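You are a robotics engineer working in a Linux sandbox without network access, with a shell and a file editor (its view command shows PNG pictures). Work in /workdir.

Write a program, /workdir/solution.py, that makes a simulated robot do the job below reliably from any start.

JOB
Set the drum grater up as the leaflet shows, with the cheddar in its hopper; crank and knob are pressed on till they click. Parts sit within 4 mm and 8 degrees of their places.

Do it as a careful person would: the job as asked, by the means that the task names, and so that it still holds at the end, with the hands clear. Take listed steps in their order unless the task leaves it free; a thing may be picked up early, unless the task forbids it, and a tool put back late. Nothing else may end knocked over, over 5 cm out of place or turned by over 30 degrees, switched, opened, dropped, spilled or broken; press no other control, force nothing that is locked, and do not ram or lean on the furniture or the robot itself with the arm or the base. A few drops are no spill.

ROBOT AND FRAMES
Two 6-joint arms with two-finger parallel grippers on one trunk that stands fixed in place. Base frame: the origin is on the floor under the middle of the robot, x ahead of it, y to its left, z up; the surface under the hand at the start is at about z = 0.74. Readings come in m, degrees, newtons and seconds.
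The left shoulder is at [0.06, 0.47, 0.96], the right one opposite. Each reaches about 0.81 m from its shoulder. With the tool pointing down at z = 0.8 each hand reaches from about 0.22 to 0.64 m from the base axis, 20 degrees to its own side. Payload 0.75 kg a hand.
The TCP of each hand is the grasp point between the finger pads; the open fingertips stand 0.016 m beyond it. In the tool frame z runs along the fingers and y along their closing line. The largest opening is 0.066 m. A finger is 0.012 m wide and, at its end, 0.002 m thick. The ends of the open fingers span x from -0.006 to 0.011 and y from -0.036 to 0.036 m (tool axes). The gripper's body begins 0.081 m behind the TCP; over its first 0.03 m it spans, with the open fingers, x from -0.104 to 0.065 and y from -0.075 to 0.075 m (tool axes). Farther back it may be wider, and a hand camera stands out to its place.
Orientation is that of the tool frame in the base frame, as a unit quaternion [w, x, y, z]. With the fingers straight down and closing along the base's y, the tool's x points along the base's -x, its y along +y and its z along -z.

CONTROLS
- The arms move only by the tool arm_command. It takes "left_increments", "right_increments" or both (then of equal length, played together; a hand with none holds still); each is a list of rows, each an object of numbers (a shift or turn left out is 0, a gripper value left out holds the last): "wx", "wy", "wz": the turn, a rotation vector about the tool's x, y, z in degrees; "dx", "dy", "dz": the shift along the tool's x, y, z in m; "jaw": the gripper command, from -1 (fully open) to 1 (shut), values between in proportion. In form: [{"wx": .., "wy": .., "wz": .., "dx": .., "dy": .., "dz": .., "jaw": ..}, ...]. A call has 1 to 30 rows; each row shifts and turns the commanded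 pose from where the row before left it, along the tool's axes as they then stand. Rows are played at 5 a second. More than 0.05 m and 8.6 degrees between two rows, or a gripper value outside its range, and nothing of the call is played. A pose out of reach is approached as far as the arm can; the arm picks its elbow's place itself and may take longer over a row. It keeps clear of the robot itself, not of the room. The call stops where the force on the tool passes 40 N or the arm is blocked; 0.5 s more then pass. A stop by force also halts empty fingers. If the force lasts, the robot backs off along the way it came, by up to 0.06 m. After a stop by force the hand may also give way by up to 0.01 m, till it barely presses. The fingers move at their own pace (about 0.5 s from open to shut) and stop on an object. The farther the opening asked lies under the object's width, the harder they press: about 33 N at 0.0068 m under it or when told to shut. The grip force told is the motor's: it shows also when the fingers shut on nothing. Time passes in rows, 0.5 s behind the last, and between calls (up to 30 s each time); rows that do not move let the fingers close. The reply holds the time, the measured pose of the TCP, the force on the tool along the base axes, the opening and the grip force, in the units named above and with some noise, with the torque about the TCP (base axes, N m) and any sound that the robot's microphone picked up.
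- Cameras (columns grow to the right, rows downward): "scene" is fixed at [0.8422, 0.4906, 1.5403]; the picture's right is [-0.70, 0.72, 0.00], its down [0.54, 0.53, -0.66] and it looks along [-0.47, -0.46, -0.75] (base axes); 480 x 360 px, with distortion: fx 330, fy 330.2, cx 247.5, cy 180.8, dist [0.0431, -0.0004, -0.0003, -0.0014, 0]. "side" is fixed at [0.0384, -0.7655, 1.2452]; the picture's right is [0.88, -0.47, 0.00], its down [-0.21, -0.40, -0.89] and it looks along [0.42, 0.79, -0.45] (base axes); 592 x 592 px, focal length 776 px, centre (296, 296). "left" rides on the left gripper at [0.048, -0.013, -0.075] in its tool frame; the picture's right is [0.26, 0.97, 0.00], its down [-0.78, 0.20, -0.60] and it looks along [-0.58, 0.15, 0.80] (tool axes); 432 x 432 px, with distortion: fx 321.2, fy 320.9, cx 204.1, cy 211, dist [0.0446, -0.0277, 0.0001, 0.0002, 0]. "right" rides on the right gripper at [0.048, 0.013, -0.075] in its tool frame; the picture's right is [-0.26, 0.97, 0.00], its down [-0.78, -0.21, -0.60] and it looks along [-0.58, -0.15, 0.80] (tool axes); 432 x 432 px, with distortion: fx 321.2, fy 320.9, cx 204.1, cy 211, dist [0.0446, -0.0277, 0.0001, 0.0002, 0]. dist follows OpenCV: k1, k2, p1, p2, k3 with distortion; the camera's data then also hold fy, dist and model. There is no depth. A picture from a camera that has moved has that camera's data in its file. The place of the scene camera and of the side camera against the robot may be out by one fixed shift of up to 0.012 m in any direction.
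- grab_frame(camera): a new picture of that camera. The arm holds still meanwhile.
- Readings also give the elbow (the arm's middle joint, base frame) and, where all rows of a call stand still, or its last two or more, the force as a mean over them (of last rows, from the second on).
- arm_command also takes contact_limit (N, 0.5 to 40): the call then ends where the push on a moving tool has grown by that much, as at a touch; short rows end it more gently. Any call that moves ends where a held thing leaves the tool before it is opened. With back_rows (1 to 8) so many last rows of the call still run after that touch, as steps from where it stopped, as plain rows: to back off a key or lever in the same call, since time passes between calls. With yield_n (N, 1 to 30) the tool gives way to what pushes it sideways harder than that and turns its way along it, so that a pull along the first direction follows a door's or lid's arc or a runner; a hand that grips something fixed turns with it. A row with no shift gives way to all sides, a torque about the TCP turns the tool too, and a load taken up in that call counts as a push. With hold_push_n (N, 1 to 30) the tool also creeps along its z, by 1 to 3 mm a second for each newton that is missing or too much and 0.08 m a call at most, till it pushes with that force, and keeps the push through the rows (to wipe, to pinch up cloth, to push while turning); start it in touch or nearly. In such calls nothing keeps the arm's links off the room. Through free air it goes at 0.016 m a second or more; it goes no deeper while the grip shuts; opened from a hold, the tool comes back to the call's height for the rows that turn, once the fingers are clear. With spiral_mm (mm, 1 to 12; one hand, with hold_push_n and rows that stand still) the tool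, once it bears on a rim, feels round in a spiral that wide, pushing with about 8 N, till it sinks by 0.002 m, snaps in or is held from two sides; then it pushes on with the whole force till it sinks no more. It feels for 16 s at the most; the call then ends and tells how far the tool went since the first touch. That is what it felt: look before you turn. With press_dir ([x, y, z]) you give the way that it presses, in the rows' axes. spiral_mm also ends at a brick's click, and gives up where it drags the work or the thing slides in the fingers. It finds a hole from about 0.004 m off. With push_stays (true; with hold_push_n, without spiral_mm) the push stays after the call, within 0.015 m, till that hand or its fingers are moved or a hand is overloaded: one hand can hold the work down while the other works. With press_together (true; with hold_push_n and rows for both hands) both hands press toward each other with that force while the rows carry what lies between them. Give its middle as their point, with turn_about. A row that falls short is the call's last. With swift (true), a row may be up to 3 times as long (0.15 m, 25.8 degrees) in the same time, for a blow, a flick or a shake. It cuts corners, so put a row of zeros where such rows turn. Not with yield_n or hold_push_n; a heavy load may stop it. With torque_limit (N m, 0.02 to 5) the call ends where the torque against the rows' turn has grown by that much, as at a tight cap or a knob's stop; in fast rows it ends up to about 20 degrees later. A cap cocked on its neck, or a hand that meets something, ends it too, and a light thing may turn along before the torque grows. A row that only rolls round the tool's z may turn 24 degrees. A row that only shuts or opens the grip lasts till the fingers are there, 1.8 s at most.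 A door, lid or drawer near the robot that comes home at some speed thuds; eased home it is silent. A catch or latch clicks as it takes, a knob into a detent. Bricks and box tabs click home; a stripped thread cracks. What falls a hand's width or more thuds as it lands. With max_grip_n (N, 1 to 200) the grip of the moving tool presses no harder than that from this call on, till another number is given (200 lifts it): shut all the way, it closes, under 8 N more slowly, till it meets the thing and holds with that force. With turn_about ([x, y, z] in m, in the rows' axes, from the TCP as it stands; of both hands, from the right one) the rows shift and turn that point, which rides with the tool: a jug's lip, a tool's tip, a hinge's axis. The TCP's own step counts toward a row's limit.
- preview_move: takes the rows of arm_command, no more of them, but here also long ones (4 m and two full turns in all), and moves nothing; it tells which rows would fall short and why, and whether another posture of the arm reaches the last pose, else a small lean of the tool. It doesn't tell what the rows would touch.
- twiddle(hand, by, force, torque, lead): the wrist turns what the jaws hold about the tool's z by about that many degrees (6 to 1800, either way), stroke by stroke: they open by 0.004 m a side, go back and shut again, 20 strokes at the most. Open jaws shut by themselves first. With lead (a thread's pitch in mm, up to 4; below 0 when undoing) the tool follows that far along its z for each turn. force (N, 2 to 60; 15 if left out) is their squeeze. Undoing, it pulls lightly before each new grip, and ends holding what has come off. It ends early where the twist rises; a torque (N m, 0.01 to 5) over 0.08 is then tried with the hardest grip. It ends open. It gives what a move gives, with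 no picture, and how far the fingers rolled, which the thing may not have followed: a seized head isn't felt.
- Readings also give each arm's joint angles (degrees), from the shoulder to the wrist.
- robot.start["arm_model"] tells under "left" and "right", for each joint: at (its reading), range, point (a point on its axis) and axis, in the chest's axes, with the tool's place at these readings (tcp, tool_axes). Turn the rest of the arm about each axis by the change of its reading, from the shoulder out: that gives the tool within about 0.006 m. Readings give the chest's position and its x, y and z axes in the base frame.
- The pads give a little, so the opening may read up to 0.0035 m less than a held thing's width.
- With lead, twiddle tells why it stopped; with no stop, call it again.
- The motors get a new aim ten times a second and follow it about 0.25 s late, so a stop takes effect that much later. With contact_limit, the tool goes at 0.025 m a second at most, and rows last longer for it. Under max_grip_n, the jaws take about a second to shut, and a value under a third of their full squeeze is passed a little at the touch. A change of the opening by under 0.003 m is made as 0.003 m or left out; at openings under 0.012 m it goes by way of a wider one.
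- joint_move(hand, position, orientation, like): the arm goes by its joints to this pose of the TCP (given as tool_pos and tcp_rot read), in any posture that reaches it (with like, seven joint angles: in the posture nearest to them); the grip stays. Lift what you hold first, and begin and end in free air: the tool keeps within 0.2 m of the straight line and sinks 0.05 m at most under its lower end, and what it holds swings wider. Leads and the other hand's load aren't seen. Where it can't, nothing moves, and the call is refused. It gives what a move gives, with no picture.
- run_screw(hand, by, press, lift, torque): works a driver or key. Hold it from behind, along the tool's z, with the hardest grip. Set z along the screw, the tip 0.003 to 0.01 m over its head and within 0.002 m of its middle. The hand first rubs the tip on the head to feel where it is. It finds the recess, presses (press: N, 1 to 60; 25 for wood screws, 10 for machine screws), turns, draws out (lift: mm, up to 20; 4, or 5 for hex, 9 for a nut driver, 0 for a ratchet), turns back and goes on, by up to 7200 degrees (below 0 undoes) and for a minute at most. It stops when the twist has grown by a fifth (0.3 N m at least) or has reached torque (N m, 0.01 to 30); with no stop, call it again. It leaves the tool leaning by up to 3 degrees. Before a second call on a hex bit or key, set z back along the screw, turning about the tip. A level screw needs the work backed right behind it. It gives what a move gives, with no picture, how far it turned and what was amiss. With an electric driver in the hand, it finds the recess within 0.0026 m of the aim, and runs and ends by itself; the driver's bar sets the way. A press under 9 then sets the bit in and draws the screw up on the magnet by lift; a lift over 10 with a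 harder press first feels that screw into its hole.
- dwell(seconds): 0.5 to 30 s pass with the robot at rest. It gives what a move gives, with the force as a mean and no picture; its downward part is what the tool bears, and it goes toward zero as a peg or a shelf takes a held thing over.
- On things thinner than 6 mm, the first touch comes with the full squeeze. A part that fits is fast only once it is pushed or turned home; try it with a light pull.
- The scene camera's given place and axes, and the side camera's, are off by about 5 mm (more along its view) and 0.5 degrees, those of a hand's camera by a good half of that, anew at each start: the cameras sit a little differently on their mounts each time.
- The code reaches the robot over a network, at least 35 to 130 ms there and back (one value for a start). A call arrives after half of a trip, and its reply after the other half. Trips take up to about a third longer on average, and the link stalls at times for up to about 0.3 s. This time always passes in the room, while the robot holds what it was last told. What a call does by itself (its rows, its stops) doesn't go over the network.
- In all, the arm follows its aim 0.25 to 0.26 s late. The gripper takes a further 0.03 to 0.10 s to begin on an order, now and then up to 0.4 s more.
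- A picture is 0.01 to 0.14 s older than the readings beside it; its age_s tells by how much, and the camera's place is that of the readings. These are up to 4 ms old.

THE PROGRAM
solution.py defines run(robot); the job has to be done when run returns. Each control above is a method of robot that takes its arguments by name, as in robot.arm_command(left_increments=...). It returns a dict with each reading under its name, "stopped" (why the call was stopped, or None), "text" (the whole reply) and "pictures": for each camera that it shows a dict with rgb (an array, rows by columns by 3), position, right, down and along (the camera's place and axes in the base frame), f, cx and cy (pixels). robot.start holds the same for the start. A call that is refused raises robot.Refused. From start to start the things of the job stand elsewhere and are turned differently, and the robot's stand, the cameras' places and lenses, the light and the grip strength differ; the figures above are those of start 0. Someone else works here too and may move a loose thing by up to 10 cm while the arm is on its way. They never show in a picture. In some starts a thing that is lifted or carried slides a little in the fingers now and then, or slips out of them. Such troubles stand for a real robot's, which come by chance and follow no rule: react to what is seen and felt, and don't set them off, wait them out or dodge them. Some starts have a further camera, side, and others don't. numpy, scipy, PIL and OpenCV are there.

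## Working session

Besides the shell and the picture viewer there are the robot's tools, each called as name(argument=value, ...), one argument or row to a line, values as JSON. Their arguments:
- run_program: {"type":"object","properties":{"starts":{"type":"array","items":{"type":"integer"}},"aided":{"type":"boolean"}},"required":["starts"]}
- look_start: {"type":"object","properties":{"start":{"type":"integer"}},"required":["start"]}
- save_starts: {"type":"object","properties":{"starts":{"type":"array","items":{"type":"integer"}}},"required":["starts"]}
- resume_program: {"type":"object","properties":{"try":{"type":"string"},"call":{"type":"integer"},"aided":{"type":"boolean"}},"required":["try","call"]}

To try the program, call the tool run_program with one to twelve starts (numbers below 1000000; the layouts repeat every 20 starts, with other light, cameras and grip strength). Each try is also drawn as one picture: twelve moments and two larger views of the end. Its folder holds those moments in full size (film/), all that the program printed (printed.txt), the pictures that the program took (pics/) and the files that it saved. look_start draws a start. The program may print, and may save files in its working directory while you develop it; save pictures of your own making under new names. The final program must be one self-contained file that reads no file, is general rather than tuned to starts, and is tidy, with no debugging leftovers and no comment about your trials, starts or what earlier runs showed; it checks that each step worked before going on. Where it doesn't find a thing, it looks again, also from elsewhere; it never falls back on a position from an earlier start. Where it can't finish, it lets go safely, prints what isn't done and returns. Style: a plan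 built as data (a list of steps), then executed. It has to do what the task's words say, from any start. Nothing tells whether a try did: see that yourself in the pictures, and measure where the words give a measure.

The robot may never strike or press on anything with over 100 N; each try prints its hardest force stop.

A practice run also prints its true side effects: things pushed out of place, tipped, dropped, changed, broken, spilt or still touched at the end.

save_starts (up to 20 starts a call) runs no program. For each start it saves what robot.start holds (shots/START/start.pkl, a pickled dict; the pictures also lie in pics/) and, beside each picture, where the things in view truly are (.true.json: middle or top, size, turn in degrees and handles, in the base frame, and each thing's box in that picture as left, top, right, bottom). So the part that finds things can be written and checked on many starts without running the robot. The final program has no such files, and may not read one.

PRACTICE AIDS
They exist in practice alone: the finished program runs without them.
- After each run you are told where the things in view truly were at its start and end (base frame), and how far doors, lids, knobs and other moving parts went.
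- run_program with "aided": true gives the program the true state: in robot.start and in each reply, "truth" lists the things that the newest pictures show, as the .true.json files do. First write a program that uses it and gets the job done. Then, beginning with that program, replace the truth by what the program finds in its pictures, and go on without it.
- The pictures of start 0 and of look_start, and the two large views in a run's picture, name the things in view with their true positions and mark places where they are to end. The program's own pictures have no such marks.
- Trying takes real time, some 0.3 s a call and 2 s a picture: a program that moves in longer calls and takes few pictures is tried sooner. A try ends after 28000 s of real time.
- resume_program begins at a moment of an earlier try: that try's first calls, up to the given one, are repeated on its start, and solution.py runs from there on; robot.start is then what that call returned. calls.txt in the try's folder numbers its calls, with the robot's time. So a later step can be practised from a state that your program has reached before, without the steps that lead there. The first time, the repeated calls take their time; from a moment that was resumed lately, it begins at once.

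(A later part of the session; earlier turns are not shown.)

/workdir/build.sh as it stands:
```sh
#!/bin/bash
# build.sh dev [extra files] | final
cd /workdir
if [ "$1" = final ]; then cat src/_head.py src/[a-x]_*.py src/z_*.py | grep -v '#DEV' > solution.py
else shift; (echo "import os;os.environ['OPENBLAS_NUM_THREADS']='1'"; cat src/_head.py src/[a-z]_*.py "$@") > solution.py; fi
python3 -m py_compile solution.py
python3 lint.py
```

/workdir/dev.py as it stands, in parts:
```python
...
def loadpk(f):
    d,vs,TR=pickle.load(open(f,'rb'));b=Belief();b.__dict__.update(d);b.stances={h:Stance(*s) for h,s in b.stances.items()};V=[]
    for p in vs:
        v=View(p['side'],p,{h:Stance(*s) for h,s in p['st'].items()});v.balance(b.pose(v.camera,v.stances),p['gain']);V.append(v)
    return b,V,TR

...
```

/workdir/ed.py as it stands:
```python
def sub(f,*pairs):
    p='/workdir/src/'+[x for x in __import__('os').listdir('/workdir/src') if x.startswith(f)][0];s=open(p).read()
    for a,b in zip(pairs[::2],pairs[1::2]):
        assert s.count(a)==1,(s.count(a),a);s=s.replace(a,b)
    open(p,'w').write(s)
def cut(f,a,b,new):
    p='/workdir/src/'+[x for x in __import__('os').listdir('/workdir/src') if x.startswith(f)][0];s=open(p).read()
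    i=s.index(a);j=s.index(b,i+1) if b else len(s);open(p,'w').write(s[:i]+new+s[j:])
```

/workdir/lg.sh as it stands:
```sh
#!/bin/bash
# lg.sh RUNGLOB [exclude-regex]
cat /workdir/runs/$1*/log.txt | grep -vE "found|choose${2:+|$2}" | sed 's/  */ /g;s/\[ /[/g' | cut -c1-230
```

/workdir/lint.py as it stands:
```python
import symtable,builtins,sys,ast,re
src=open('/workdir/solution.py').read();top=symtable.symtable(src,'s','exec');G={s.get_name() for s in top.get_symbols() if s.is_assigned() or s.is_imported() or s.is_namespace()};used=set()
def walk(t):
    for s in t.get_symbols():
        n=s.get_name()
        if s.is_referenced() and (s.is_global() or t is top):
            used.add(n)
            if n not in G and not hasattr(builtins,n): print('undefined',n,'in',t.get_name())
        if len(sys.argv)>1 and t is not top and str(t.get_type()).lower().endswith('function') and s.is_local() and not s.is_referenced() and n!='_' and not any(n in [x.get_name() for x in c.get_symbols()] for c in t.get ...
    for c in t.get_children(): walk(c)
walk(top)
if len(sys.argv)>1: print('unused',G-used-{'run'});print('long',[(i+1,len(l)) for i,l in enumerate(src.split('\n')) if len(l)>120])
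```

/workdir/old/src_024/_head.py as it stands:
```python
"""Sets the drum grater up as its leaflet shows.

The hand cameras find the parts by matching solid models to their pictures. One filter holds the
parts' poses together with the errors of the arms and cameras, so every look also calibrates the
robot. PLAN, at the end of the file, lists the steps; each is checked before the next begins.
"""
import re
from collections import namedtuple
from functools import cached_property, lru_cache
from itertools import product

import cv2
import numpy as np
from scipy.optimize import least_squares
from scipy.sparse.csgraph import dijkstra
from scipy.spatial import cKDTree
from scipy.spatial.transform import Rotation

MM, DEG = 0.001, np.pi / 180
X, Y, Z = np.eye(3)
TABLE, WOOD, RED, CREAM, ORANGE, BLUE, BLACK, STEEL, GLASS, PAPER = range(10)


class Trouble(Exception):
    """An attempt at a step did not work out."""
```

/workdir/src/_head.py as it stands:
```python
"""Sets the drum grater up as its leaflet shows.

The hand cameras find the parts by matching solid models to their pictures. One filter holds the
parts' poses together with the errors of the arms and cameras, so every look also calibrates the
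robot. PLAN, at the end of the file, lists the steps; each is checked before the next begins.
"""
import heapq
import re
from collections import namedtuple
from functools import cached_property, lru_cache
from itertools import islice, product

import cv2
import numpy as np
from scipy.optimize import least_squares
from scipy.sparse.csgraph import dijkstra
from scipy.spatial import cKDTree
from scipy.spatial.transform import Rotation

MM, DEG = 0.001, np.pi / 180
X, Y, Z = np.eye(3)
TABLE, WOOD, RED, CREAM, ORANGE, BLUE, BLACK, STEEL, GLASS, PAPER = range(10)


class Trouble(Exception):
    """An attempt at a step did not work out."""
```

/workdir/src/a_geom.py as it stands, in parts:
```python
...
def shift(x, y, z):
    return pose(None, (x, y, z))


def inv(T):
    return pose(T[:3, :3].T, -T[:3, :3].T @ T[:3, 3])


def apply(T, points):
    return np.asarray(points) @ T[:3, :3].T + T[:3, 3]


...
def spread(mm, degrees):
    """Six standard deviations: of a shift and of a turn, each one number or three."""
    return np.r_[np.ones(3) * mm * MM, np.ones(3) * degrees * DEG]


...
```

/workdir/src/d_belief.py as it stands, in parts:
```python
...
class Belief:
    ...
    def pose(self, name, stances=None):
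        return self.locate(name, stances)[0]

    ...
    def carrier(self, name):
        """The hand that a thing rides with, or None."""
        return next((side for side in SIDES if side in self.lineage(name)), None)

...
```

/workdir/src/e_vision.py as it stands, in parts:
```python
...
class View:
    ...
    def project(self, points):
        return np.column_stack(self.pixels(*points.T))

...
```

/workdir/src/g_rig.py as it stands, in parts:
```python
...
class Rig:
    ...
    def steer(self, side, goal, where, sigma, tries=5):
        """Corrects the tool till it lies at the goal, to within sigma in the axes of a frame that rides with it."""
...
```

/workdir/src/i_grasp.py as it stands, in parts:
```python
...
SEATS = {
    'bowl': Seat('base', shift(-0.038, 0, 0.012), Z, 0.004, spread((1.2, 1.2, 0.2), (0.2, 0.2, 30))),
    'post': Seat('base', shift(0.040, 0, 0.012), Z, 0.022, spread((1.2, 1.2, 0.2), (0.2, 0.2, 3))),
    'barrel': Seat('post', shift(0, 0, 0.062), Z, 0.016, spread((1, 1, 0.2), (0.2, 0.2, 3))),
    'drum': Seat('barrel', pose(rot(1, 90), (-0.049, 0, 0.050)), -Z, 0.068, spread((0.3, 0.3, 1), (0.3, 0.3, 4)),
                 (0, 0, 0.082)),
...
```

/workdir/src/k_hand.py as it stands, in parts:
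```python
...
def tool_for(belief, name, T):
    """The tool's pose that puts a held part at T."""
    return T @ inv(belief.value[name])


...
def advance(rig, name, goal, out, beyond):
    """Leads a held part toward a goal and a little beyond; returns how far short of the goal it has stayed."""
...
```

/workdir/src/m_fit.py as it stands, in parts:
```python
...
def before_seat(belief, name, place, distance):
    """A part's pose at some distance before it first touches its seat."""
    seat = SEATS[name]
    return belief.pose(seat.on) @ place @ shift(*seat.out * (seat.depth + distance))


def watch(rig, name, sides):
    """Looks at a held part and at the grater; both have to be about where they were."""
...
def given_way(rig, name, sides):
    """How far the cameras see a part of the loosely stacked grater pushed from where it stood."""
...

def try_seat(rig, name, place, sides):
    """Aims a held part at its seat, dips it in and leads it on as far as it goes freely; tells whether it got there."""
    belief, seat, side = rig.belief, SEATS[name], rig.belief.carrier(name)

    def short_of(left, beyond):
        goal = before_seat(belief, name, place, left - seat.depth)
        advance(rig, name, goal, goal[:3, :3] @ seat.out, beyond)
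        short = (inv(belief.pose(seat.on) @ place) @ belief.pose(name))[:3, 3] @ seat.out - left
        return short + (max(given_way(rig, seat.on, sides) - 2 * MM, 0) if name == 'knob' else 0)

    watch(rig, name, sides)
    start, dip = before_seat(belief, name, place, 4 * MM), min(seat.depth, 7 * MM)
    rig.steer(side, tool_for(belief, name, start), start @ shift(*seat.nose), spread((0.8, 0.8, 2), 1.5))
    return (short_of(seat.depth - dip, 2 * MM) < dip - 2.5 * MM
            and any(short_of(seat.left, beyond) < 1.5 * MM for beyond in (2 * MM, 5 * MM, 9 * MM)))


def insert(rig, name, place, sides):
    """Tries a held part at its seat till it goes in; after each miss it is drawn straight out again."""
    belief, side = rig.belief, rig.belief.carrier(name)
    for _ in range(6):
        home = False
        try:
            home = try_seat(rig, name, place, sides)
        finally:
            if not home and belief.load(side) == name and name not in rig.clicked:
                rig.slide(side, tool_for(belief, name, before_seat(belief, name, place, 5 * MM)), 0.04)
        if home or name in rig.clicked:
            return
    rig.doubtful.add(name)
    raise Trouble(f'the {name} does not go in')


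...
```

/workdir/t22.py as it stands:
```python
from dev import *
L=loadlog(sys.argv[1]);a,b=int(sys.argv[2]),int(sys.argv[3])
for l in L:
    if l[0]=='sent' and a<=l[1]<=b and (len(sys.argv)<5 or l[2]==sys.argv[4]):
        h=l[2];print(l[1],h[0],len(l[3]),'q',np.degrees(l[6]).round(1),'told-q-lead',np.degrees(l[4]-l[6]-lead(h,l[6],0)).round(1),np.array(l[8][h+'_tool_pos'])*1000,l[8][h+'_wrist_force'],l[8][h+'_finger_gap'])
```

```bash
cd /workdir && for r in 024_start0 024_start3; do ./lg.sh $r | grep -E "advance|FIT|KNOB|VISE|given"; echo; done;  ./lg.sh 024_start9 | grep -E "advance|FIT|KNOB|VISE|given" | head -14
```

```text
 advance bowl 0.002 [0.29 -0.09 0.58 0.06 -0.16 0.19] [-0.1 1. 10.9]
 advance bowl 0.002 [0.03 -0.18 0.56 0.05 -0.09 0.2 ] [1. 0. 14.7]
FIT bowl 0.7 0.4
 advance post 0.002 [-0.4 -0.02 -2.27 0.32 -0.06 -0.12] [2.6 1.9 4.7]
 advance post 0.002 [-0.38 0.02 0.57 0.03 0.05 -0.16] [5.3 7.3 10.3]
FIT post 0.6 0.1
 advance barrel 0.002 [1.51 0.95 0.7 0.2 -0.32 0.03] [4. -4.9 2.3]
 advance barrel 0.002 [1.7 1.39 0.32 0.24 -0.5 0.27] [7. -8.3 11.7]
FIT barrel 0.7 0.4
 advance drum 0.002 [-0.03 -0.78 1.77 0.04 0.32 0.32] [-8.1 8.7 2.4]
 advance drum 0.002 [0.36 -0.8 3. -0.03 -0.02 0.11] [-9.2 12.2 5.5]
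FIT drum 0.4 0.2
 advance crank 0.002 [-0.71 -0.23 -0.03 -0.08 0.28 0.12] [-13.7 6.4 10.9]
 advance crank 0.002 [0.37 -0.01 -2.31 -0. -0.09 0.09] [7.7 3.2 -7.7]
 advance crank 0.002 [0.37 1.72 -0.51 0.18 -0.01 0.12] [-12.1 -10.8 9.8]
 advance knob 0.002 [0.26 0.26 -1.04 0.02 -0.06 0.01] [-11. -10.4 1.9]
 given way [-0. 0.94 -0.07 -0.12 -0.14 0.06]
 advance knob 0.002 [0.45 -0.31 -2.1 -0.18 0.03 -0.04] [-11.4 -10.9 1.6]
 given way [-0.28 0.6 -0.27 -0.65 0.49 -0.01]
KNOB [0.06 -0.25 2.9 -0.59 3.28 -0.64]
VISE {'knob', 'crank'} 0.0423 0.04589503586506856 32.7
 advance hopper 0.002 [0.11 0.84 -2.77 0.21 0.02 -0.15] [2.4 4.8 5.2]
 advance hopper 0.002 [-0.26 1.23 0.03 0.23 0.05 0.31] [6.6 12.8 12.2]
FIT hopper 0.8 0.9
 advance cheddar 0.002 [-0.32 0.69 -2.6 0.26 0.04 0.13] [7.4 12.4 2.2]
 advance cheddar 0.002 [0.23 0.5 -2.07 0.17 -0.15 -0.1 ] [1.3 2.7 5.5]
FIT cheddar 1.3 2.6
 advance pusher 0.002 [0.28 -0.18 -1.17 -0.07 -0.16 0.23] [2. 1.9 6.6]
 advance pusher 0.002 [-0.17 -0.09 -4.08 -0.05 -0.02 0.13] [15.3 16.6 4.8]
FIT pusher 0.6 2.3

 advance bowl 0.002 [0.47 0.95 1.94 -0.03 0.52 0.03] [-5.1 5.2 9.4]
 advance bowl 0.002 [-1.18 0.7 1.27 -0.05 0.21 0.07] [3.8 -4.3 10.2]
 advance bowl 0.002 [-1.41 0.87 1.09 0.08 0.3 0.11] [5. -9. 13.8]
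FIT bowl 0.9 0.5
 advance post 0.002 [-0.79 0.06 -0.7 0.23 0.23 -0.03] [3.1 3. 4.1]
 advance post 0.002 [0.03 0.19 3.46 0.14 0.07 -0. ] [2.4 2. 14.4]
 advance post 0.005 [0.04 0.87 3.38 0.33 -0.07 -0.04] [4.2 4.6 18.2]
 advance post 0.009000000000000001 [0.57 1.96 3.35 0.81 -0.47 0.03] [2.5 3. 22.8]
 advance post 0.002 [0.04 0.39 -0.37 -0.1 0.14 -0.02] [2.4 3.6 5.9]
 advance post 0.002 [0.18 0.32 0.91 0.03 0.03 -0.06] [3.6 3.4 9.6]
FIT post 0.8 0.3
 advance barrel 0.002 [0.96 1.08 2.78 0.29 -0.31 -0.01] [-11.4 16.2 -5. ]
 advance barrel 0.002 [1.43 0.69 0.16 0.04 -0.27 0.1 ] [10.2 -12.1 10.8]
FIT barrel 0.8 0.4
 advance drum 0.002 [1.01 1.45 1.1 -0.05 0.21 0.18] [-11.5 12.1 4.8]
 advance drum 0.002 [-0.61 0.88 1.78 -0.06 0.05 0.28] [-11. 9.9 3. ]
FIT drum 1.0 0.3
 advance crank 0.002 [0.26 -0.25 0.59 -0.1 -0.15 0.03] [-4.4 -0.1 6.3]
 advance crank 0.002 [-0.46 -0.07 -0.24 -0.05 0.37 0.31] [-7.5 4. 9.9]
 advance crank 0.002 [-0.8 0.44 -1.8 -0.21 -0.15 0.3 ] [-8.9 -5.8 5.8]
 advance crank 0.002 [0.1 0.58 -1.3 0.47 -0.08 -0.02] [-8.6 -9.2 6.2]
 advance knob 0.002 [-1.26 -0.16 -2.01 -0.16 0.12 0.3 ] [-4. -9.1 7.3]
 given way [-0.13 1.11 0.57 -0.69 0.84 -0.07]
 advance knob 0.002 [0.42 -1.25 -2.55 -0.22 0.1 0.12] [-3.2 -10.8 6.2]
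 given way [-1.31 -0.01 -0.38 0.12 2.26 -0.51]
KNOB [-0.32 -0.94 1.95 -0.27 2. 0.4 ]
VISE {'crank', 'knob'} 0.042 0.045 31.4
 advance hopper 0.002 [0.35 2.8 6.13 1. -0.41 0.21] [12.9 15.8 6.2]
 advance hopper 0.002 [1.05 1.23 -2.03 0.24 -0.1 -0.02] [14.5 17.7 1.5]
 advance hopper 0.002 [0.02 0.84 0.07 0.49 -0.4 -0.04] [11.3 11.4 9.4]
FIT hopper 1.0 0.8
 advance cheddar 0.002 [-0.87 0.2 -0.38 -0.03 -0.17 -0.15] [15.8 17.4 3.9]
 advance cheddar 0.002 [-0.93 -0.25 -1.6 -0.11 -0.07 -0.02] [13.8 14.9 4.4]
FIT cheddar 1.5 1.5
 advance pusher 0.002 [-0.08 1.51 -2.58 0.46 -0.02 0.15] [4.4 4.3 6.2]
 advance pusher 0.002 [0.78 -0.91 -4.98 -0.31 -0.02 -0.16] [4.9 4.7 8.4]
FIT pusher 1.6 0.6

 advance bowl 0.002 [-0.19 -0.09 0.88 -0. 0.1 0.19] [0.2 0.8 11.2]
 advance bowl 0.002 [-0.33 0.13 0.76 -0.04 0.05 -0.22] [-13. 17.4 8.5]
FIT bowl 0.6 0.6
 advance post 0.002 [-0.21 0.2 -3.67 0.17 -0.03 0.01] [1.6 1.6 4. ]
 advance post 0.002 [-0.56 -0.71 0.04 0.02 0.06 0.01] [2.2 1. 11.6]
FIT post 0.7 0.2
 advance barrel 0.002 [-0.83 -0.17 -3.88 0.17 0.07 -0.22] [1.7 -3.9 5.2]
 advance barrel 0.002 [0.51 0.57 1.13 0.08 -0.4 0.17] [-5.2 7.9 5. ]
FIT barrel 0.7 0.3
 advance drum 0.002 [0.34 0.11 1.04 0.07 0.18 0.01] [-8.8 8.6 5.1]
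 advance drum 0.002 [0.4 0.36 0.37 0.18 -0.02 0.19] [-9.7 11.8 3. ]
FIT drum 2.0 1.8
 advance crank 0.002 [-0.02 -0.21 -0.07 0.19 0.22 0.13] [-5.7 0.8 9.3]
 advance crank 0.002 [-0.3 1.56 -0.58 0.22 0.19 0.21] [-11. 4.4 8.8]
```

```bash
cd /workdir && cat > e1.py <<'E'
from ed import *
cut('m_','def try_seat','def insert','''def try_seat(rig, name, place, sides):
    """Aims a held part at its seat, dips it in and leads it on as far as it goes freely; tells whether it got there."""
    belief, seat, side = rig.belief, SEATS[name], rig.belief.carrier(name)

    def short_of(left, beyond):
        goal = before_seat(belief, name, place, left - seat.depth)
        advance(rig, name, goal, goal[:3, :3] @ seat.out, beyond)
        off = apply(inv(belief.pose(seat.on) @ place) @ belief.pose(name), seat.nose) - seat.nose
        if np.linalg.norm(np.cross(off, seat.out)) > 4 * MM:
            return np.inf
        return off @ seat.out - left + (max(given_way(rig, seat.on, sides) - 2 * MM, 0) if name == 'knob' else 0)

    watch(rig, name, sides)
    start, dip = before_seat(belief, name, place, 4 * MM), min(seat.depth, 7 * MM)
    rig.steer(side, tool_for(belief, name, start), start @ shift(*seat.nose), spread((0.8, 0.8, 2), 1.5))
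    if short_of(seat.depth - dip, 2 * MM) > max(dip - 2.5 * MM, 2.2 * MM):
        return False
    if any(short_of(left, 2 * MM) > 7 * MM for left in np.arange(seat.depth - 0.027, seat.left + 0.005, -0.02)):
        return False
    for beyond in (2 * MM, 5 * MM, 8 * MM):
        short = short_of(seat.left, beyond)
        if not 1.5 * MM < short < 0.012 - beyond:
            break
    return short < 1.5 * MM


''')
E
python3 e1.py; ./build.sh dev
```

```text
(no output)
```

run_program(
  starts=[1,2,5,7,13,19],
  aided=true,
)

```text
start 1: the program ran to its end; ended at 1082 s after 606 calls; force stops 3, the hardest at 40 N; side effects: grater barrel is still touched; grater crank is still touched; picture: runs/025_start1/film.png
truly, at the start (base frame, m): grater base middle [0.488, 0.068, 0.757], turned -25.0 degrees; grater post middle [0.596, -0.075, 0.76], turned -12.0 degrees; grater barrel middle [0.394, 0.267, 0.798], turned 104.0 degrees; grating drum middle [0.411, 0.404, 0.779], turned 74.0 degrees; grater hopper middle [0.556, -0.202, 0.778], turned 104.0 degrees; cheddar block middle [0.393, -0.275, 0.773], turned -96.0 degrees; grater pusher middle [0.452, -0.268, 0.782], turned -98.0 degrees; small blue bowl middle [0.545, 0.315, 0.775], turned -143.0 degrees; grater crank middle [0.392, -0.125, 0.764], turned 3.0 degrees; grater knob middle [0.383, -0.207, 0.764], turned 3.0 degrees; prep board middle [0.45, -0.212, 0.746], turned -87.0 degrees; prep board middle [0.453, 0.342, 0.75], turned -106.0 degrees; grater leaflet middle [0.725, 0.055, 0.873], turned -90.0 degrees
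truly, at the end (base frame, m): grater base middle [0.389, 0.033, 0.757], turned -88.0 degrees; grater post middle [0.392, -0.005, 0.792], turned 92.0 degrees; grater barrel middle [0.396, -0.005, 0.862], turned -86.0 degrees; grating drum middle [0.396, -0.002, 0.865], turned -36.0 degrees; grater hopper middle [0.556, -0.202, 0.778], turned 104.0 degrees; cheddar block middle [0.393, -0.275, 0.773], turned -96.0 degrees; grater pusher middle [0.452, -0.268, 0.782], turned -98.0 degrees; small blue bowl middle [0.388, 0.071, 0.775], turned 180.0 degrees; grater crank middle [0.402, -0.061, 0.837], turned -49.0 degrees; grater knob middle [0.383, -0.207, 0.764], turned 3.0 degrees; prep board middle [0.449, -0.212, 0.746], turned -87.0 degrees; grater leaflet middle [0.725, 0.055, 0.873], turned -90.0 degrees; prep board middle [0.453, 0.342, 0.75], turned -106.0 degrees
Trouble: the post does not go in
Trouble: the crank has not clicked
Trouble: the arm stopped: stopped in row 6 (right hand): the force on the tool passed its limit at 40 N (the readings are from after the stop); the commanded pose is now the measured one
Trouble: the crank does not go in
Trouble: the arm stopped: stopped in row 2 (right hand): the force on the tool passed its limit at 40 N (the readings are from after the stop); the commanded pose is now the measured one
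Trouble: the grater is no longer as it was
Trouble: the arm stopped: stopped in row 2 (right hand): the force on the tool passed its limit at 40 N (the readings are from after the stop); the commanded pose is now the measured one
Trouble: there is no way to handle the crank
Trouble: there is no way to handle the crank
Not done: press the crank onto the shaft till it clicks; press the knob onto the pin till it clicks; set the hopper in the barrel; put the cheddar into the hopper; set the pusher on the cheddar

start 2: the program ran to its end; ended at 945 s after 458 calls; force stops 0; side effects: none; picture: runs/025_start2/film.png
truly, at the start (base frame, m): grater base middle [0.464, 0.001, 0.757], turned 114.0 degrees; grater post middle [0.329, -0.398, 0.791], turned 10.0 degrees; grater barrel middle [0.408, 0.212, 0.798], turned -22.0 degrees; grating drum middle [0.364, 0.353, 0.779], turned 84.0 degrees; grater hopper middle [0.489, -0.289, 0.778], turned -16.0 degrees; cheddar block middle [0.559, -0.359, 0.756], turned -96.0 degrees; grater pusher middle [0.405, -0.313, 0.782], turned -164.0 degrees; small blue bowl middle [0.479, 0.356, 0.775], turned -96.0 degrees; grater crank middle [0.329, -0.191, 0.764], turned 7.0 degrees; grater knob middle [0.326, -0.274, 0.764], turned 7.0 degrees; prep board middle [0.392, -0.275, 0.746], turned -83.0 degrees; grater leaflet middle [0.666, -0.041, 0.873], turned -89.0 degrees; prep board middle [0.417, 0.3, 0.75], turned -96.0 degrees
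truly, at the end (base frame, m): grater base middle [0.387, 0.027, 0.757], turned -94.0 degrees; grater post middle [0.384, -0.013, 0.791], turned -95.0 degrees; grater barrel middle [0.384, -0.017, 0.86], turned -95.0 degrees; grating drum middle [0.384, -0.017, 0.863], turned -5.0 degrees; grater hopper middle [0.385, -0.012, 0.922], turned -96.0 degrees; cheddar block middle [0.385, -0.012, 0.909], turned 84.0 degrees; grater pusher middle [0.403, -0.313, 0.782], turned -163.0 degrees; small blue bowl middle [0.39, 0.064, 0.775], turned 46.0 degrees; grater crank middle [0.379, -0.072, 0.832], turned -4.0 degrees; grater knob middle [0.378, -0.084, 0.801], turned -5.0 degrees; prep board middle [0.417, 0.3, 0.75], turned -96.0 degrees; prep board middle [0.392, -0.275, 0.746], turned -83.0 degrees
Trouble: the fingers missed the pusher
Trouble: the fingers missed the pusher
Trouble: the fingers missed the pusher
Trouble: the fingers missed the pusher
Trouble: the fingers missed the pusher
Trouble: the fingers missed the pusher
Not done: set the pusher on the cheddar

start 5: the program ran to its end; ended at 914 s after 360 calls; force stops 0; side effects: none; picture: runs/025_start5/film.png
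truly, at the start (base frame, m): grater base middle [0.506, 0.056, 0.757], turned -89.0 degrees; grater post middle [0.478, -0.121, 0.791], turned -80.0 degrees; grater barrel middle [0.442, 0.279, 0.798], turned 105.0 degrees; grating drum middle [0.421, 0.427, 0.779], turned 76.0 degrees; grater hopper middle [0.588, -0.227, 0.771], turned 60.0 degrees; cheddar block middle [0.355, -0.284, 0.773], turned 162.0 degrees; grater pusher middle [0.523, -0.303, 0.782], turned -52.0 degrees; small blue bowl middle [0.552, 0.239, 0.775], turned -108.0 degrees; grater crank middle [0.382, -0.137, 0.764], turned 4.0 degrees; grater knob middle [0.375, -0.219, 0.764], turned 4.0 degrees; prep board middle [0.441, -0.223, 0.746], turned -86.0 degrees; prep board middle [0.466, 0.366, 0.75], turned -104.0 degrees; grater leaflet middle [0.724, 0.055, 0.873], turned -90.0 degrees
truly, at the end (base frame, m): grater base middle [0.397, 0.021, 0.757], turned -95.0 degrees; grater post middle [0.393, -0.019, 0.791], turned -5.0 degrees; grater barrel middle [0.392, -0.023, 0.86], turned -95.0 degrees; grating drum middle [0.393, -0.011, 0.863], turned -5.0 degrees; grater hopper middle [0.588, -0.227, 0.771], turned 60.0 degrees; cheddar block middle [0.355, -0.284, 0.773], turned 162.0 degrees; grater pusher middle [0.523, -0.303, 0.782], turned -52.0 degrees; small blue bowl middle [0.4, 0.058, 0.775], turned -158.0 degrees; grater crank middle [0.382, -0.137, 0.764], turned 4.0 degrees; grater knob middle [0.375, -0.219, 0.764], turned 4.0 degrees; prep board middle [0.466, 0.366, 0.75], turned -104.0 degrees; prep board middle [0.441, -0.223, 0.746], turned -86.0 degrees
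Trouble: the grater is no longer as it was
Trouble: the drum is not seen in its seat
Trouble: no clear way was found
Trouble: the barrel is not seen in its seat
Trouble: there is no way to handle the barrel
Trouble: there is no way to handle the drum
Trouble: there is no way to handle the barrel
Trouble: there is no way to handle the drum
Trouble: there is no way to handle the barrel
Trouble: there is no way to handle the drum
Trouble: there is no way to handle the barrel
Trouble: there is no way to handle the drum
Trouble: there is no way to handle the barrel
Trouble: there is no way to handle the drum
Trouble: there is no way to handle the drum
Not done: set the barrel on the post; slide the drum into the barrel; press the crank onto the shaft till it clicks; press the knob onto the pin till it clicks; set the hopper in the barrel; put the cheddar into the hopper; set the pusher on the cheddar

start 7: the program ran to its end; ended at 1130 s after 458 calls; force stops 0; side effects: none; picture: runs/025_start7/film.png
truly, at the start (base frame, m): grater base middle [0.427, 0.137, 0.757], turned -46.0 degrees; grater post middle [0.483, -0.042, 0.791], turned -22.0 degrees; grater barrel middle [0.489, 0.332, 0.798], turned 101.0 degrees; grating drum middle [0.345, 0.467, 0.779], turned 87.0 degrees; grater hopper middle [0.414, -0.125, 0.778], turned -119.0 degrees; cheddar block middle [0.319, -0.22, 0.773], turned 49.0 degrees; grater pusher middle [0.57, -0.207, 0.761], turned 51.0 degrees; small blue bowl middle [0.512, 0.502, 0.775], turned 13.0 degrees; grater crank middle [0.346, -0.027, 0.764], turned 0.0 degrees; grater knob middle [0.333, -0.109, 0.764], turned 0.0 degrees; prep board middle [0.399, -0.117, 0.746], turned -90.0 degrees;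 prep board middle [0.401, 0.416, 0.75], turned -93.0 degrees; grater leaflet middle [0.671, 0.088, 0.873], turned -87.0 degrees
truly, at the end (base frame, m): grater base middle [0.39, 0.133, 0.757], turned -83.0 degrees; grater post middle [0.395, 0.093, 0.791], turned -83.0 degrees; grater barrel middle [0.252, 0.186, 0.769], turned -17.0 degrees; grating drum middle [0.249, 0.191, 0.769], turned -107.0 degrees; grater hopper middle [0.414, -0.125, 0.778], turned -119.0 degrees; cheddar block middle [0.319, -0.22, 0.773], turned 49.0 degrees; grater pusher middle [0.57, -0.207, 0.761], turned 51.0 degrees; small blue bowl middle [0.327, 0.095, 0.773], turned 65.0 degrees; grater crank middle [0.346, -0.027, 0.764], turned 0.0 degrees; grater knob middle [0.333, -0.109, 0.764], turned 0.0 degrees; prep board middle [0.401, 0.416, 0.75], turned -93.0 degrees
Trouble: the drum is not seen in its seat
Trouble: the grater is no longer as it was
Trouble: the barrel is not seen in its seat
Trouble: there is no way to handle the drum
Trouble: there is no way to handle the barrel
Trouble: the bowl is not seen in its seat
Trouble: there is no way to handle the drum
Trouble: there is no way to handle the drum
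Trouble: there is no way to handle the bowl
Trouble: there is no way to handle the drum
Trouble: there is no way to handle the bowl
Trouble: there is no way to handle the drum
Trouble: there is no way to handle the bowl
Trouble: there is no way to handle the drum
Trouble: there is no way to handle the bowl
Trouble: there is no way to handle the drum
Trouble: there is no way to handle the bowl
Trouble: there is no way to handle the drum
Trouble: there is no way to handle the drum
Not done: set the bowl in the ring of the base; set the barrel on the post; slide the drum into the barrel; press the crank onto the shaft till it clicks; press the knob onto the pin till it clicks; set the hopper in the barrel; put the cheddar into the hopper; set the pusher on the cheddar

start 13: the program ran to its end; ended at 838 s after 412 calls; force stops 0; side effects: none; picture: runs/025_start13/film.png
truly, at the start (base frame, m): grater base middle [0.458, 0.113, 0.757], turned -95.0 degrees; grater post middle [0.538, 0.004, 0.756], turned -128.0 degrees; grater barrel middle [0.378, 0.312, 0.798], turned -73.0 degrees; grating drum middle [0.296, 0.426, 0.779], turned 90.0 degrees; grater hopper middle [0.403, -0.162, 0.778], turned 126.0 degrees; cheddar block middle [0.306, -0.233, 0.773], turned -7.0 degrees; grater pusher middle [0.465, -0.259, 0.782], turned -90.0 degrees; small blue bowl middle [0.428, 0.495, 0.775], turned -27.0 degrees; grater crank middle [0.346, -0.077, 0.764], turned 0.0 degrees; grater knob middle [0.333, -0.159, 0.764], turned 0.0 degrees; prep board middle [0.399, -0.167, 0.746], turned -90.0 degrees; prep board middle [0.354, 0.378, 0.75], turned -90.0 degrees
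truly, at the end (base frame, m): grater base middle [0.393, 0.076, 0.757], turned -94.0 degrees; grater post middle [0.39, 0.037, 0.791], turned -94.0 degrees; grater barrel middle [0.389, 0.033, 0.86], turned -94.0 degrees; grating drum middle [0.389, 0.034, 0.863], turned -4.0 degrees; grater hopper middle [0.403, -0.162, 0.778], turned 126.0 degrees; cheddar block middle [0.306, -0.233, 0.773], turned -7.0 degrees; grater pusher middle [0.465, -0.259, 0.782], turned -90.0 degrees; small blue bowl middle [0.396, 0.114, 0.775], turned 87.0 degrees; grater crank middle [0.386, -0.021, 0.832], turned -3.0 degrees; grater knob middle [0.387, -0.034, 0.801], turned 100.0 degrees; prep board middle [0.353, 0.378, 0.75], turned -90.0 degrees
Trouble: the post does not go in
Trouble: there is no way to get at the crank
Trouble: there is no way to get at the crank
Trouble: there is no way to get at the crank
Trouble: there is no way to get at the crank
Trouble: there is no way to get at the crank
Trouble: there is no way to get at the crank
Not done: press the knob onto the pin till it clicks; set the hopper in the barrel; put the cheddar into the hopper; set the pusher on the cheddar

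start 19: the program ran to its end; ended at 774 s after 369 calls; force stops 0; side effects: none; picture: runs/025_start19/film.png
truly, at the start (base frame, m): grater base middle [0.431, 0.091, 0.757], turned -93.0 degrees; grater post middle [0.451, -0.093, 0.791], turned 50.0 degrees; grater barrel middle [0.331, 0.278, 0.798], turned 35.0 degrees; grating drum middle [0.308, 0.429, 0.779], turned 82.0 degrees; grater hopper middle [0.583, -0.19, 0.763], turned 89.0 degrees; cheddar block middle [0.315, -0.271, 0.773], turned -70.0 degrees; grater pusher middle [0.431, -0.242, 0.782], turned -75.0 degrees; small blue bowl middle [0.455, 0.411, 0.775], turned -120.0 degrees; grater crank middle [0.339, -0.086, 0.764], turned 3.0 degrees; grater knob middle [0.33, -0.168, 0.764], turned 3.0 degrees; prep board middle [0.396, -0.173, 0.746], turned -87.0 degrees; prep board middle [0.359, 0.374, 0.75], turned -98.0 degrees; grater leaflet middle [0.674, 0.054, 0.873], turned -89.0 degrees
truly, at the end (base frame, m): grater base middle [0.379, 0.06, 0.757], turned -93.0 degrees; grater post middle [0.376, 0.02, 0.791], turned 87.0 degrees; grater barrel middle [0.376, 0.016, 0.86], turned -95.0 degrees; grating drum middle [0.376, 0.016, 0.863], turned -3.0 degrees; grater hopper middle [0.583, -0.19, 0.763], turned 89.0 degrees; cheddar block middle [0.315, -0.271, 0.773], turned -70.0 degrees; grater pusher middle [0.432, -0.242, 0.782], turned -75.0 degrees; small blue bowl middle [0.381, 0.098, 0.775], turned 28.0 degrees; grater crank middle [0.371, -0.039, 0.832], turned 158.0 degrees; grater knob middle [0.37, -0.051, 0.801], turned -5.0 degrees; prep board middle [0.359, 0.374, 0.75], turned -98.0 degrees
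Trouble: the grater is no longer as it was
Trouble: there is no way to handle the hopper
Trouble: there is no way to handle the hopper
Trouble: there is no way to handle the hopper
Trouble: there is no way to handle the hopper
Trouble: there is no way to handle the hopper
Trouble: there is no way to handle the hopper
Not done: set the hopper in the barrel; put the cheddar into the hopper; set the pusher on the cheddar
```

```bash
cd /workdir; ./lg.sh 025_start1/ 2>/dev/null | head -1; ./lg.sh 025_start5 'steer' | sed -n '/state drum/,$p' | head -64
```

```text
== state drum call 157 t 326.9 cpu 73 wall 433
 bearings left board:0.94/81 bowl:0.69/14 base:0.36/25 left:0.85/69
 track drum 0.75/167 rival 0.75 [0.52 0.7 ] [0.29 -0.07 0.22 0.05 -0.01 -0.16] [0.71 7.5 ]
 examine 161 drum True drum[-0.3 -0.2 0.6] tilt 90.6/91
 bearings left board:0.97/22 drum:0.69/96 left:0.88/35
 shaft 164 ((0.3), 0)
plan drum [(0), (1)] left [(1.57), (3.15)] tool [-0.2 -0.84 -0.51] [-0.06 -0.86 -0.5 ] 0.058
 bearings left board:0.88/22 right board:0.90/4 pusher:0.78/12 hopper:0.48/17 barrel:0.69/28 left:0.44/35
 track drum 0.52/74 rival 0.53 [0.03 0.3 ] [0.12 -0.04 0.17 0.05 -0.01 -0.05] [4.01 6.83]
 observe 167 ['left'] lost [] barrel[-0. 0.2 0.3] tilt 0.1/0 drum[-0.2 -0.1 0.7] tilt 90.6/91
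 gripped drum 0.0554 0.058 32.3
 bearings left board:0.96/17 hopper:0.57/6 left:0.33/27
 track drum 0.54/96 rival 0.50 [0.04 0.22] [0.06 -1.17 1.11 0.09 0.02 -2.55] [4.85 6.73]
 observe 172 ['left'] lost [] barrel[-0. 0.2 0.3] tilt 0.1/0 drum[-2.6 0.1 1.4] tilt 90.7/91
plan drum [(0), (1)] left [(0.0), (3.27)] tool [-0.2 -0.84 -0.51] [-0.02 -0.87 -0.5 ] 0.0554
== state drum call 172 t 367.8 cpu 79 wall 467
 bearings left board:0.82/5 right board:0.82/28 bowl:0.67/88 crank:0.76/14 post:0.81/17 hopper:0.60/82 base:0.72/24 barrel:0.83/94 left:0.27/27 right:0.80/36
 track drum 0.56/154 rival 0.58 [0.28 0.33] [0.12 -0.2 -0.18 -0.36 0.04 0.43] [0.28 1.67]
 observe 176 ['left', 'right'] lost [] barrel[0.2 -0.4 0.4] tilt 0.1/0 drum[-1. -0.9 1.3] tilt 90.1/91
 bearings left board:0.73/9 right board:0.86/30 bowl:0.70/82 crank:0.73/14 post:0.85/18 hopper:0.58/85 base:0.72/24 barrel:0.82/95 left:0.26/27 right:0.77/36
 track drum 0.59/149 rival 0.57 [0.3 0.36] [-0.06 -0.2 -0.01 0.03 -0. 0.3 ] [0.03 2.06]
 observe 179 ['left', 'right'] lost [] barrel[0. -0.3 0.5] tilt 0.2/0 drum[-1.1 -1.1 1.5] tilt 90.2/91
 advance drum 0.002 [1.68 1.97 1.76 -0.14 0.38 0.05] [-12.3 11.3 6.7]
 advance drum 0.002 [1.13 0.53 0.25 0.2 0.2 0.25] [-12. 12.7 5. ]
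 advance drum 0.002 [7.59 2.12 -6.43 0.29 0.82 0.49] [-14. 23.1 8.8]
 bearings left board:0.83/10 right board:0.76/30 bowl:0.26/81 crank:0.77/15 pusher:0.52/1 post:0.46/19 hopper:0.60/85 base:0.28/25 barrel:0.52/88 left:0.27/27 right:0.75/36
 track drum 0.62/141 rival 0.61 [0.27 0.35] [-0.02 0.72 -0.1 -2.13 0.1 -0.5 ] [0.17 9.43]
 observe 186 ['left', 'right'] lost [] barrel[0.7 12.1 0.7] tilt 0.2/0 drum[-0.9 -1.2 1.2] tilt 87.8/88
TROUBLE 187 the grater is no longer as it was
== state drum call 188 t 393.6 cpu 82 wall 494
doubt base
 bearings right board:0.87/14 drum:0.81/37 crank:0.47/6 right:0.83/36
 track base 0.38/68 rival 0.71 [0.15 0.49] [0.22 -0.06 0. -0. 0. 1.38] [10.62 1.81]
 slab base[0.3 -0.5 1.8] tilt 0.1/0
doubt bowl
 bearings left board:0.79/14 right board:0.76/14 drum:0.77/130 post:0.92/25 barrel:0.82/134 base:0.67/129 right:0.81/72
 track bowl 0.72/120 rival 0.70 [0.67 0.68] [-0.03 0.18 -0. 0. -0.01 0.03] [0.53 0.55]
 examine 194 bowl True bowl[0.6 -0.1 0.3] tilt 0.2/0
FIT bowl 0.5 0.2
plan drum [(0), (1)] left [(0.0), (3.4)] tool [-0.06 -0.84 -0.53] [-0.05 -0.85 -0.53] 0.0554
== state drum call 194 t 402.1 cpu 84 wall 505
 bearings left board:0.75/6 right board:0.86/28 bowl:0.72/91 crank:0.82/24 post:0.88/14 hopper:0.57/59 barrel:0.88/101 base:0.64/31 left:0.27/27 right:0.87/36
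 track drum 0.58/152 rival 0.57 [0.26 0.3 ] [-0.05 0.18 -0. -0.34 0.02 -0.05] [0.25 1.42]
 observe 198 ['left', 'right'] lost [] barrel[0.3 -0.6 0.5] tilt 0.1/0 drum[-0.4 -0.9 1. ] tilt 89.7/90
 bearings left board:0.67/5 right board:0.83/30 bowl:0.77/87 crank:0.83/24 post:0.87/14 hopper:0.58/60 barrel:0.87/102 base:0.62/31 left:0.24/27 right:0.80/36
 track drum 0.60/149 rival 0.58 [0.3 0.31] [-0.03 -0.19 0.01 0.14 -0.01 -0.08] [0.09 1.09]
 observe 201 ['left', 'right'] lost [] barrel[0.2 -0.7 0.5] tilt 0.1/0 drum[-0.4 -0.3 1. ] tilt 90.0/91
 advance drum 0.002 [-0.6 1.38 2.57 0.08 0.12 -0.21] [-11.3 7.5 2.8]
 advance drum 0.002 [-0.62 0.83 1.13 0.01 0.11 0.1 ] [-11.5 9.3 4.3]
 advance drum 0.002 [0.36 0.83 2.79 -0.01 0.21 0.18] [-12.4 8.9 3.6]
 advance drum 0.002 [-0.36 0.19 1.7 -0.04 -0.1 0.06] [-11.6 10.3 3.5]
 bearings right board:0.90/56 bowl:0.74/62 cheddar:0.81/8 crank:0.75/13 pusher:0.77/22 knob:0.75/8 post:0.81/7 hopper:0.60/63 barrel:0.82/142 base:0.92/24 left:0.60/69
 track drum 0.69/106 rival 0.69 [0.38 0.42] [-0.02 -0.72 -0.69 -1.07 0.08 -0.53] [0.23 2.62]
 examine 215 drum True drum[0. -0.5 1.8] tilt 89.1/90
 bearings left board:0.86/8 bowl:0.82/19 drum:0.64/12 post:0.96/13 barrel:0.77/74 base:0.71/40 right:0.75/36
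 shaft 217 ((11.9), 1)
FIT drum 1.7 12.0
TROUBLE 217 the drum is not seen in its seat
== state drum call 218 t 445.9 cpu 89 wall 543
 bearings right board:0.89/42 bowl:0.71/77 cheddar:0.76/6 crank:0.71/9 pusher:0.79/10 knob:0.76/10 post:0.97/9 barrel:0.84/161 base:0.93/31 left:0.76/69
 track drum 0.65/107 rival 0.66 [0.39 0.44] [-0.08 0.04 0.02 0.08 -0. 0.14] [0.71 3.42]
 examine 222 drum True drum[-0.1 -0.4 1.7] tilt 89.2/90
 bearings left board:0.87/8 bowl:0.80/20 drum:0.62/12 post:0.95/13 barrel:0.76/75 base:0.68/41 right:0.73/36
 shaft 224 ((-16.5), 1)
```

```bash
cd /workdir && cat > mk.py <<'E'
import cv2,numpy as np,sys,glob
ims=[]
for a in sys.argv[2:]:
    if '_start' in a: run=a;continue
    im=cv2.imread(glob.glob(f'runs/{run}/{a}*.jpg')[0])
    ims+=[im[:,i:i+648] for i in range(0,im.shape[1],648)]
c=int(sys.argv[1]);ims+=[ims[0]*0]*(-len(ims)%c)
o=np.vstack([np.hstack(ims[i:i+c]) for i in range(0,len(ims),c)])
s=min(1,1500/o.shape[1]);cv2.imwrite('v/a.png',cv2.resize(o,None,fx=s,fy=s,interpolation=cv2.INTER_AREA))
E
python3 mk.py 3 025_start5 164 167 179 217 224; python3 t22.py 025_start5 177 187 left
```

```text
177 l 7 q [  25.9   27.4  111.4   90.4   51.2 -128.4] told-q-lead [ 0.1  0.1 -0.1  0.3  0.1 -0.1] [416.5 124.  879.9] [-2.3, -0.3, -0.9] 0.0554
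180 l 4 q [  26.1   27.4  111.3   90.6   51.2 -128.4] told-q-lead [ 0.  -0.   0.1  0.2  0.  -0. ] [416.2 122.6 880.7] [-7.2, 1.0, -2.6] 0.0554
181 l 6 q [  27.7   28.1  109.7   91.5   50.2 -127.3] told-q-lead [ 0.2  1.2 -0.4 -0.1 -0.1  0.1] [417.6 109.  882.2] [-12.3, 11.3, 6.7] 0.0554
182 l 7 q [  30.2   29.2  107.7   92.1   48.4 -126. ] told-q-lead [ 0.3  1.3 -0.6  0.3 -0.   0.2] [415.5  90.4 881.1] [-12.0, 12.7, 5.0] 0.0554
183 l 7 q [  31.6   30.2  105.1   92.2   46.9 -124.1] told-q-lead [ 1.4  1.5 -0.5  0.9 -0.2  0. ] [420.7  76.8 882.9] [-14.0, 23.1, 8.8] 0.0554
184 l 11 q [  26.1   27.8  110.8   90.5   51.4 -128.7] told-q-lead [-0.2 -0.2  0.4  0.   0.1  0.2] [417.8 121.  880.2] [3.2, -0.9, -2.7] 0.0554
187 l 8 q [  25.4   28.3  107.9   85.1   51.7 -123.8] told-q-lead [ 0.1 -0.1  0.3  0.3  0.  -0.6] [425.  123.8 881. ] [-1.6, 1.2, -1.7] 0.0554
```

View /workdir/v/a.png

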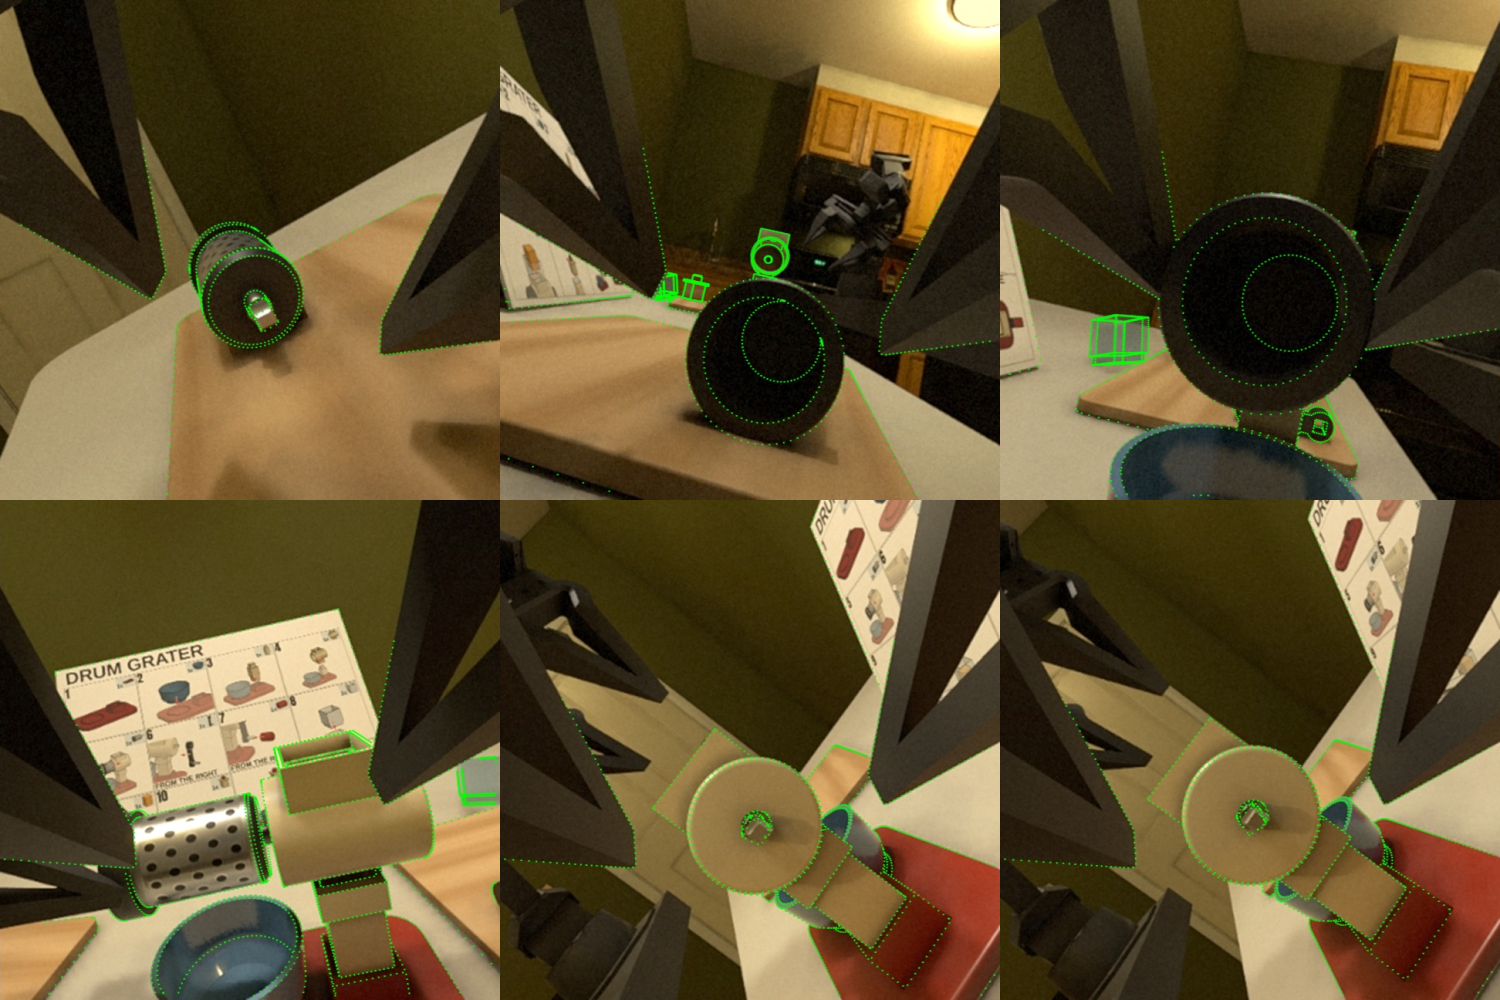

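```bash
cd /workdir && ./lg.sh 025_start5 'steer|bearings' | sed -n '/shaft 224/,$p' | head -24; grep -H " shaft [0-9]" runs/025*/log.txt | sed 's/runs.025_//;s/.log.txt//' | tr '\n' ';'; cat > t23.py <<'E'
from dev import *
ims=[]
for f in sorted(glob.glob('runs/025*/*shaft.pk')):
    b,V,TR=loadpk(f)
    if int(f.split('/')[2][:3])>270: continue
    for v in V:
        p=apply(inv(b.pose(v.camera,v.stances)),[apply(b.pose('drum',v.stances),[0,0,0.104])]);c=v.project(p)[0].astype(int)
        c=c.clip(25,407)
        im=cv2.resize(v.rgb[c[1]-25:c[1]+25,c[0]-25:c[0]+25,::-1][::-1,::-1],(300,300),interpolation=cv2.INTER_CUBIC)
        ims.append(cv2.putText(im,f[14:20]+' %.3f'%p[0,2],(2,12),0,.4,(0,255,0)))
ims+=[ims[0]*0]*(-len(ims)%5)
cv2.imwrite('v/a.png',np.vstack([np.hstack(ims[i:i+5]) for i in range(0,len(ims),5)]))
E
python3 t23.py
```

```text
 shaft 224 ((-16.5), 1)
plan drum [(0), (1)] left [(2.97), (2.97)] tool [-0.08 -1. 0.02] [-0.07 -1. -0. ] 0.058
 track drum 0.57/77 rival 0.59 [0.32 0.37] [0.01 -0.06 -0.05 -0.02 0. -0.01] [1.28 7.04]
 observe 227 ['left'] lost [] barrel[0.6 0.5 0.5] tilt 0.2/0 drum[-0.1 -0.5 1.7] tilt 89.1/90
 gripped drum 0.0571 0.058 33.4
 track drum 0.46/98 rival 0.57 [0.32 0.32] [0.13 0.44 0.27 3.58 -0.28 -1.54] [2.08 4.69]
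 observe 232 ['left'] lost [] barrel[4.5 10.5 -10.5] tilt 0.3/10 drum[-0.3 -1. 3.4] tilt 97.9/101
plan drum [(0), (1)] left [(0.0), (2.64)] tool [-0.08 -1. 0. ] [-0.05 -0.99 -0.15] 0.0571
== state drum call 232 t 480.3 cpu 95 wall 574
== state drum call 234 t 493.4 cpu 102 wall 593
doubt barrel
 track barrel 0.29/149 rival 0.42 [0.21 0.44] [0.05 -0.35 0.26 -0.1 -0.01 -0.34] [7.51 177.2 ]
 examine 238 barrel False barrel[5.8 11.4 -12.5] tilt 0.2/11
TROUBLE 238 the barrel is not seen in its seat
== state barrel call 239 t 506.1 cpu 105 wall 610
doubt barrel
 track barrel 0.28/194 rival 0.24 [-0.09 -0.15] [-0.57 0.17 -1.05 -2.43 0.43 -1.54] [0.33 179. ]
 examine 249 barrel False barrel[-53.2 175.2 -82.4] tilt 117.9/12
 track barrel 0.17/192 rival 0.20 [-0.06 -0.02] [-2.39 -1.28 3.29 -3.31 0.87 -1.82] [4.29 179.27]
 examine 253 barrel False barrel[-138.7 106.6 -102.1] tilt 92.8/13
 track barrel 0.52/36 rival 0.81 [0.23 0.47] [0.24 1.67 -1.38 -1.38 2.6 0.57] [3.96 177.95]
 examine 277 barrel True barrel[308.3 -88.4 -78.1] tilt 129.1/0
 track barrel 0.21/52 rival 0.28 [0.22 0.33] [0.82 0.17 -1.76 0.12 1.11 0.17] [4.21 13.25]
 track barrel 0.55/39 rival 0.54 [0.5 0.5] [1. 0.67 -0.75 0.54 -0.11 -0.12] [1.91 0.85]
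start1: shaft 225 ((4.7), 0);start1: shaft 258 ((2.2), 3);start13: shaft 226 ((-0.2), 0);start13: shaft 271 ((-5.9), 1);start19: shaft 143 ((1.7), 0);start19: shaft 211 ((-5.4), 1);start2: shaft 175 ((0.8), 0);start2: shaft 204 ((-6.4), 1);start5: shaft 164 ((0.3), 0);start5: shaft 217 ((11.9), 1);start5: shaft 224 ((-16.5), 1);start7: shaft 270 ((0.9), 0);start7: shaft 299 ((21.4), 1);start7: shaft 306 ((16.9), 1);
```

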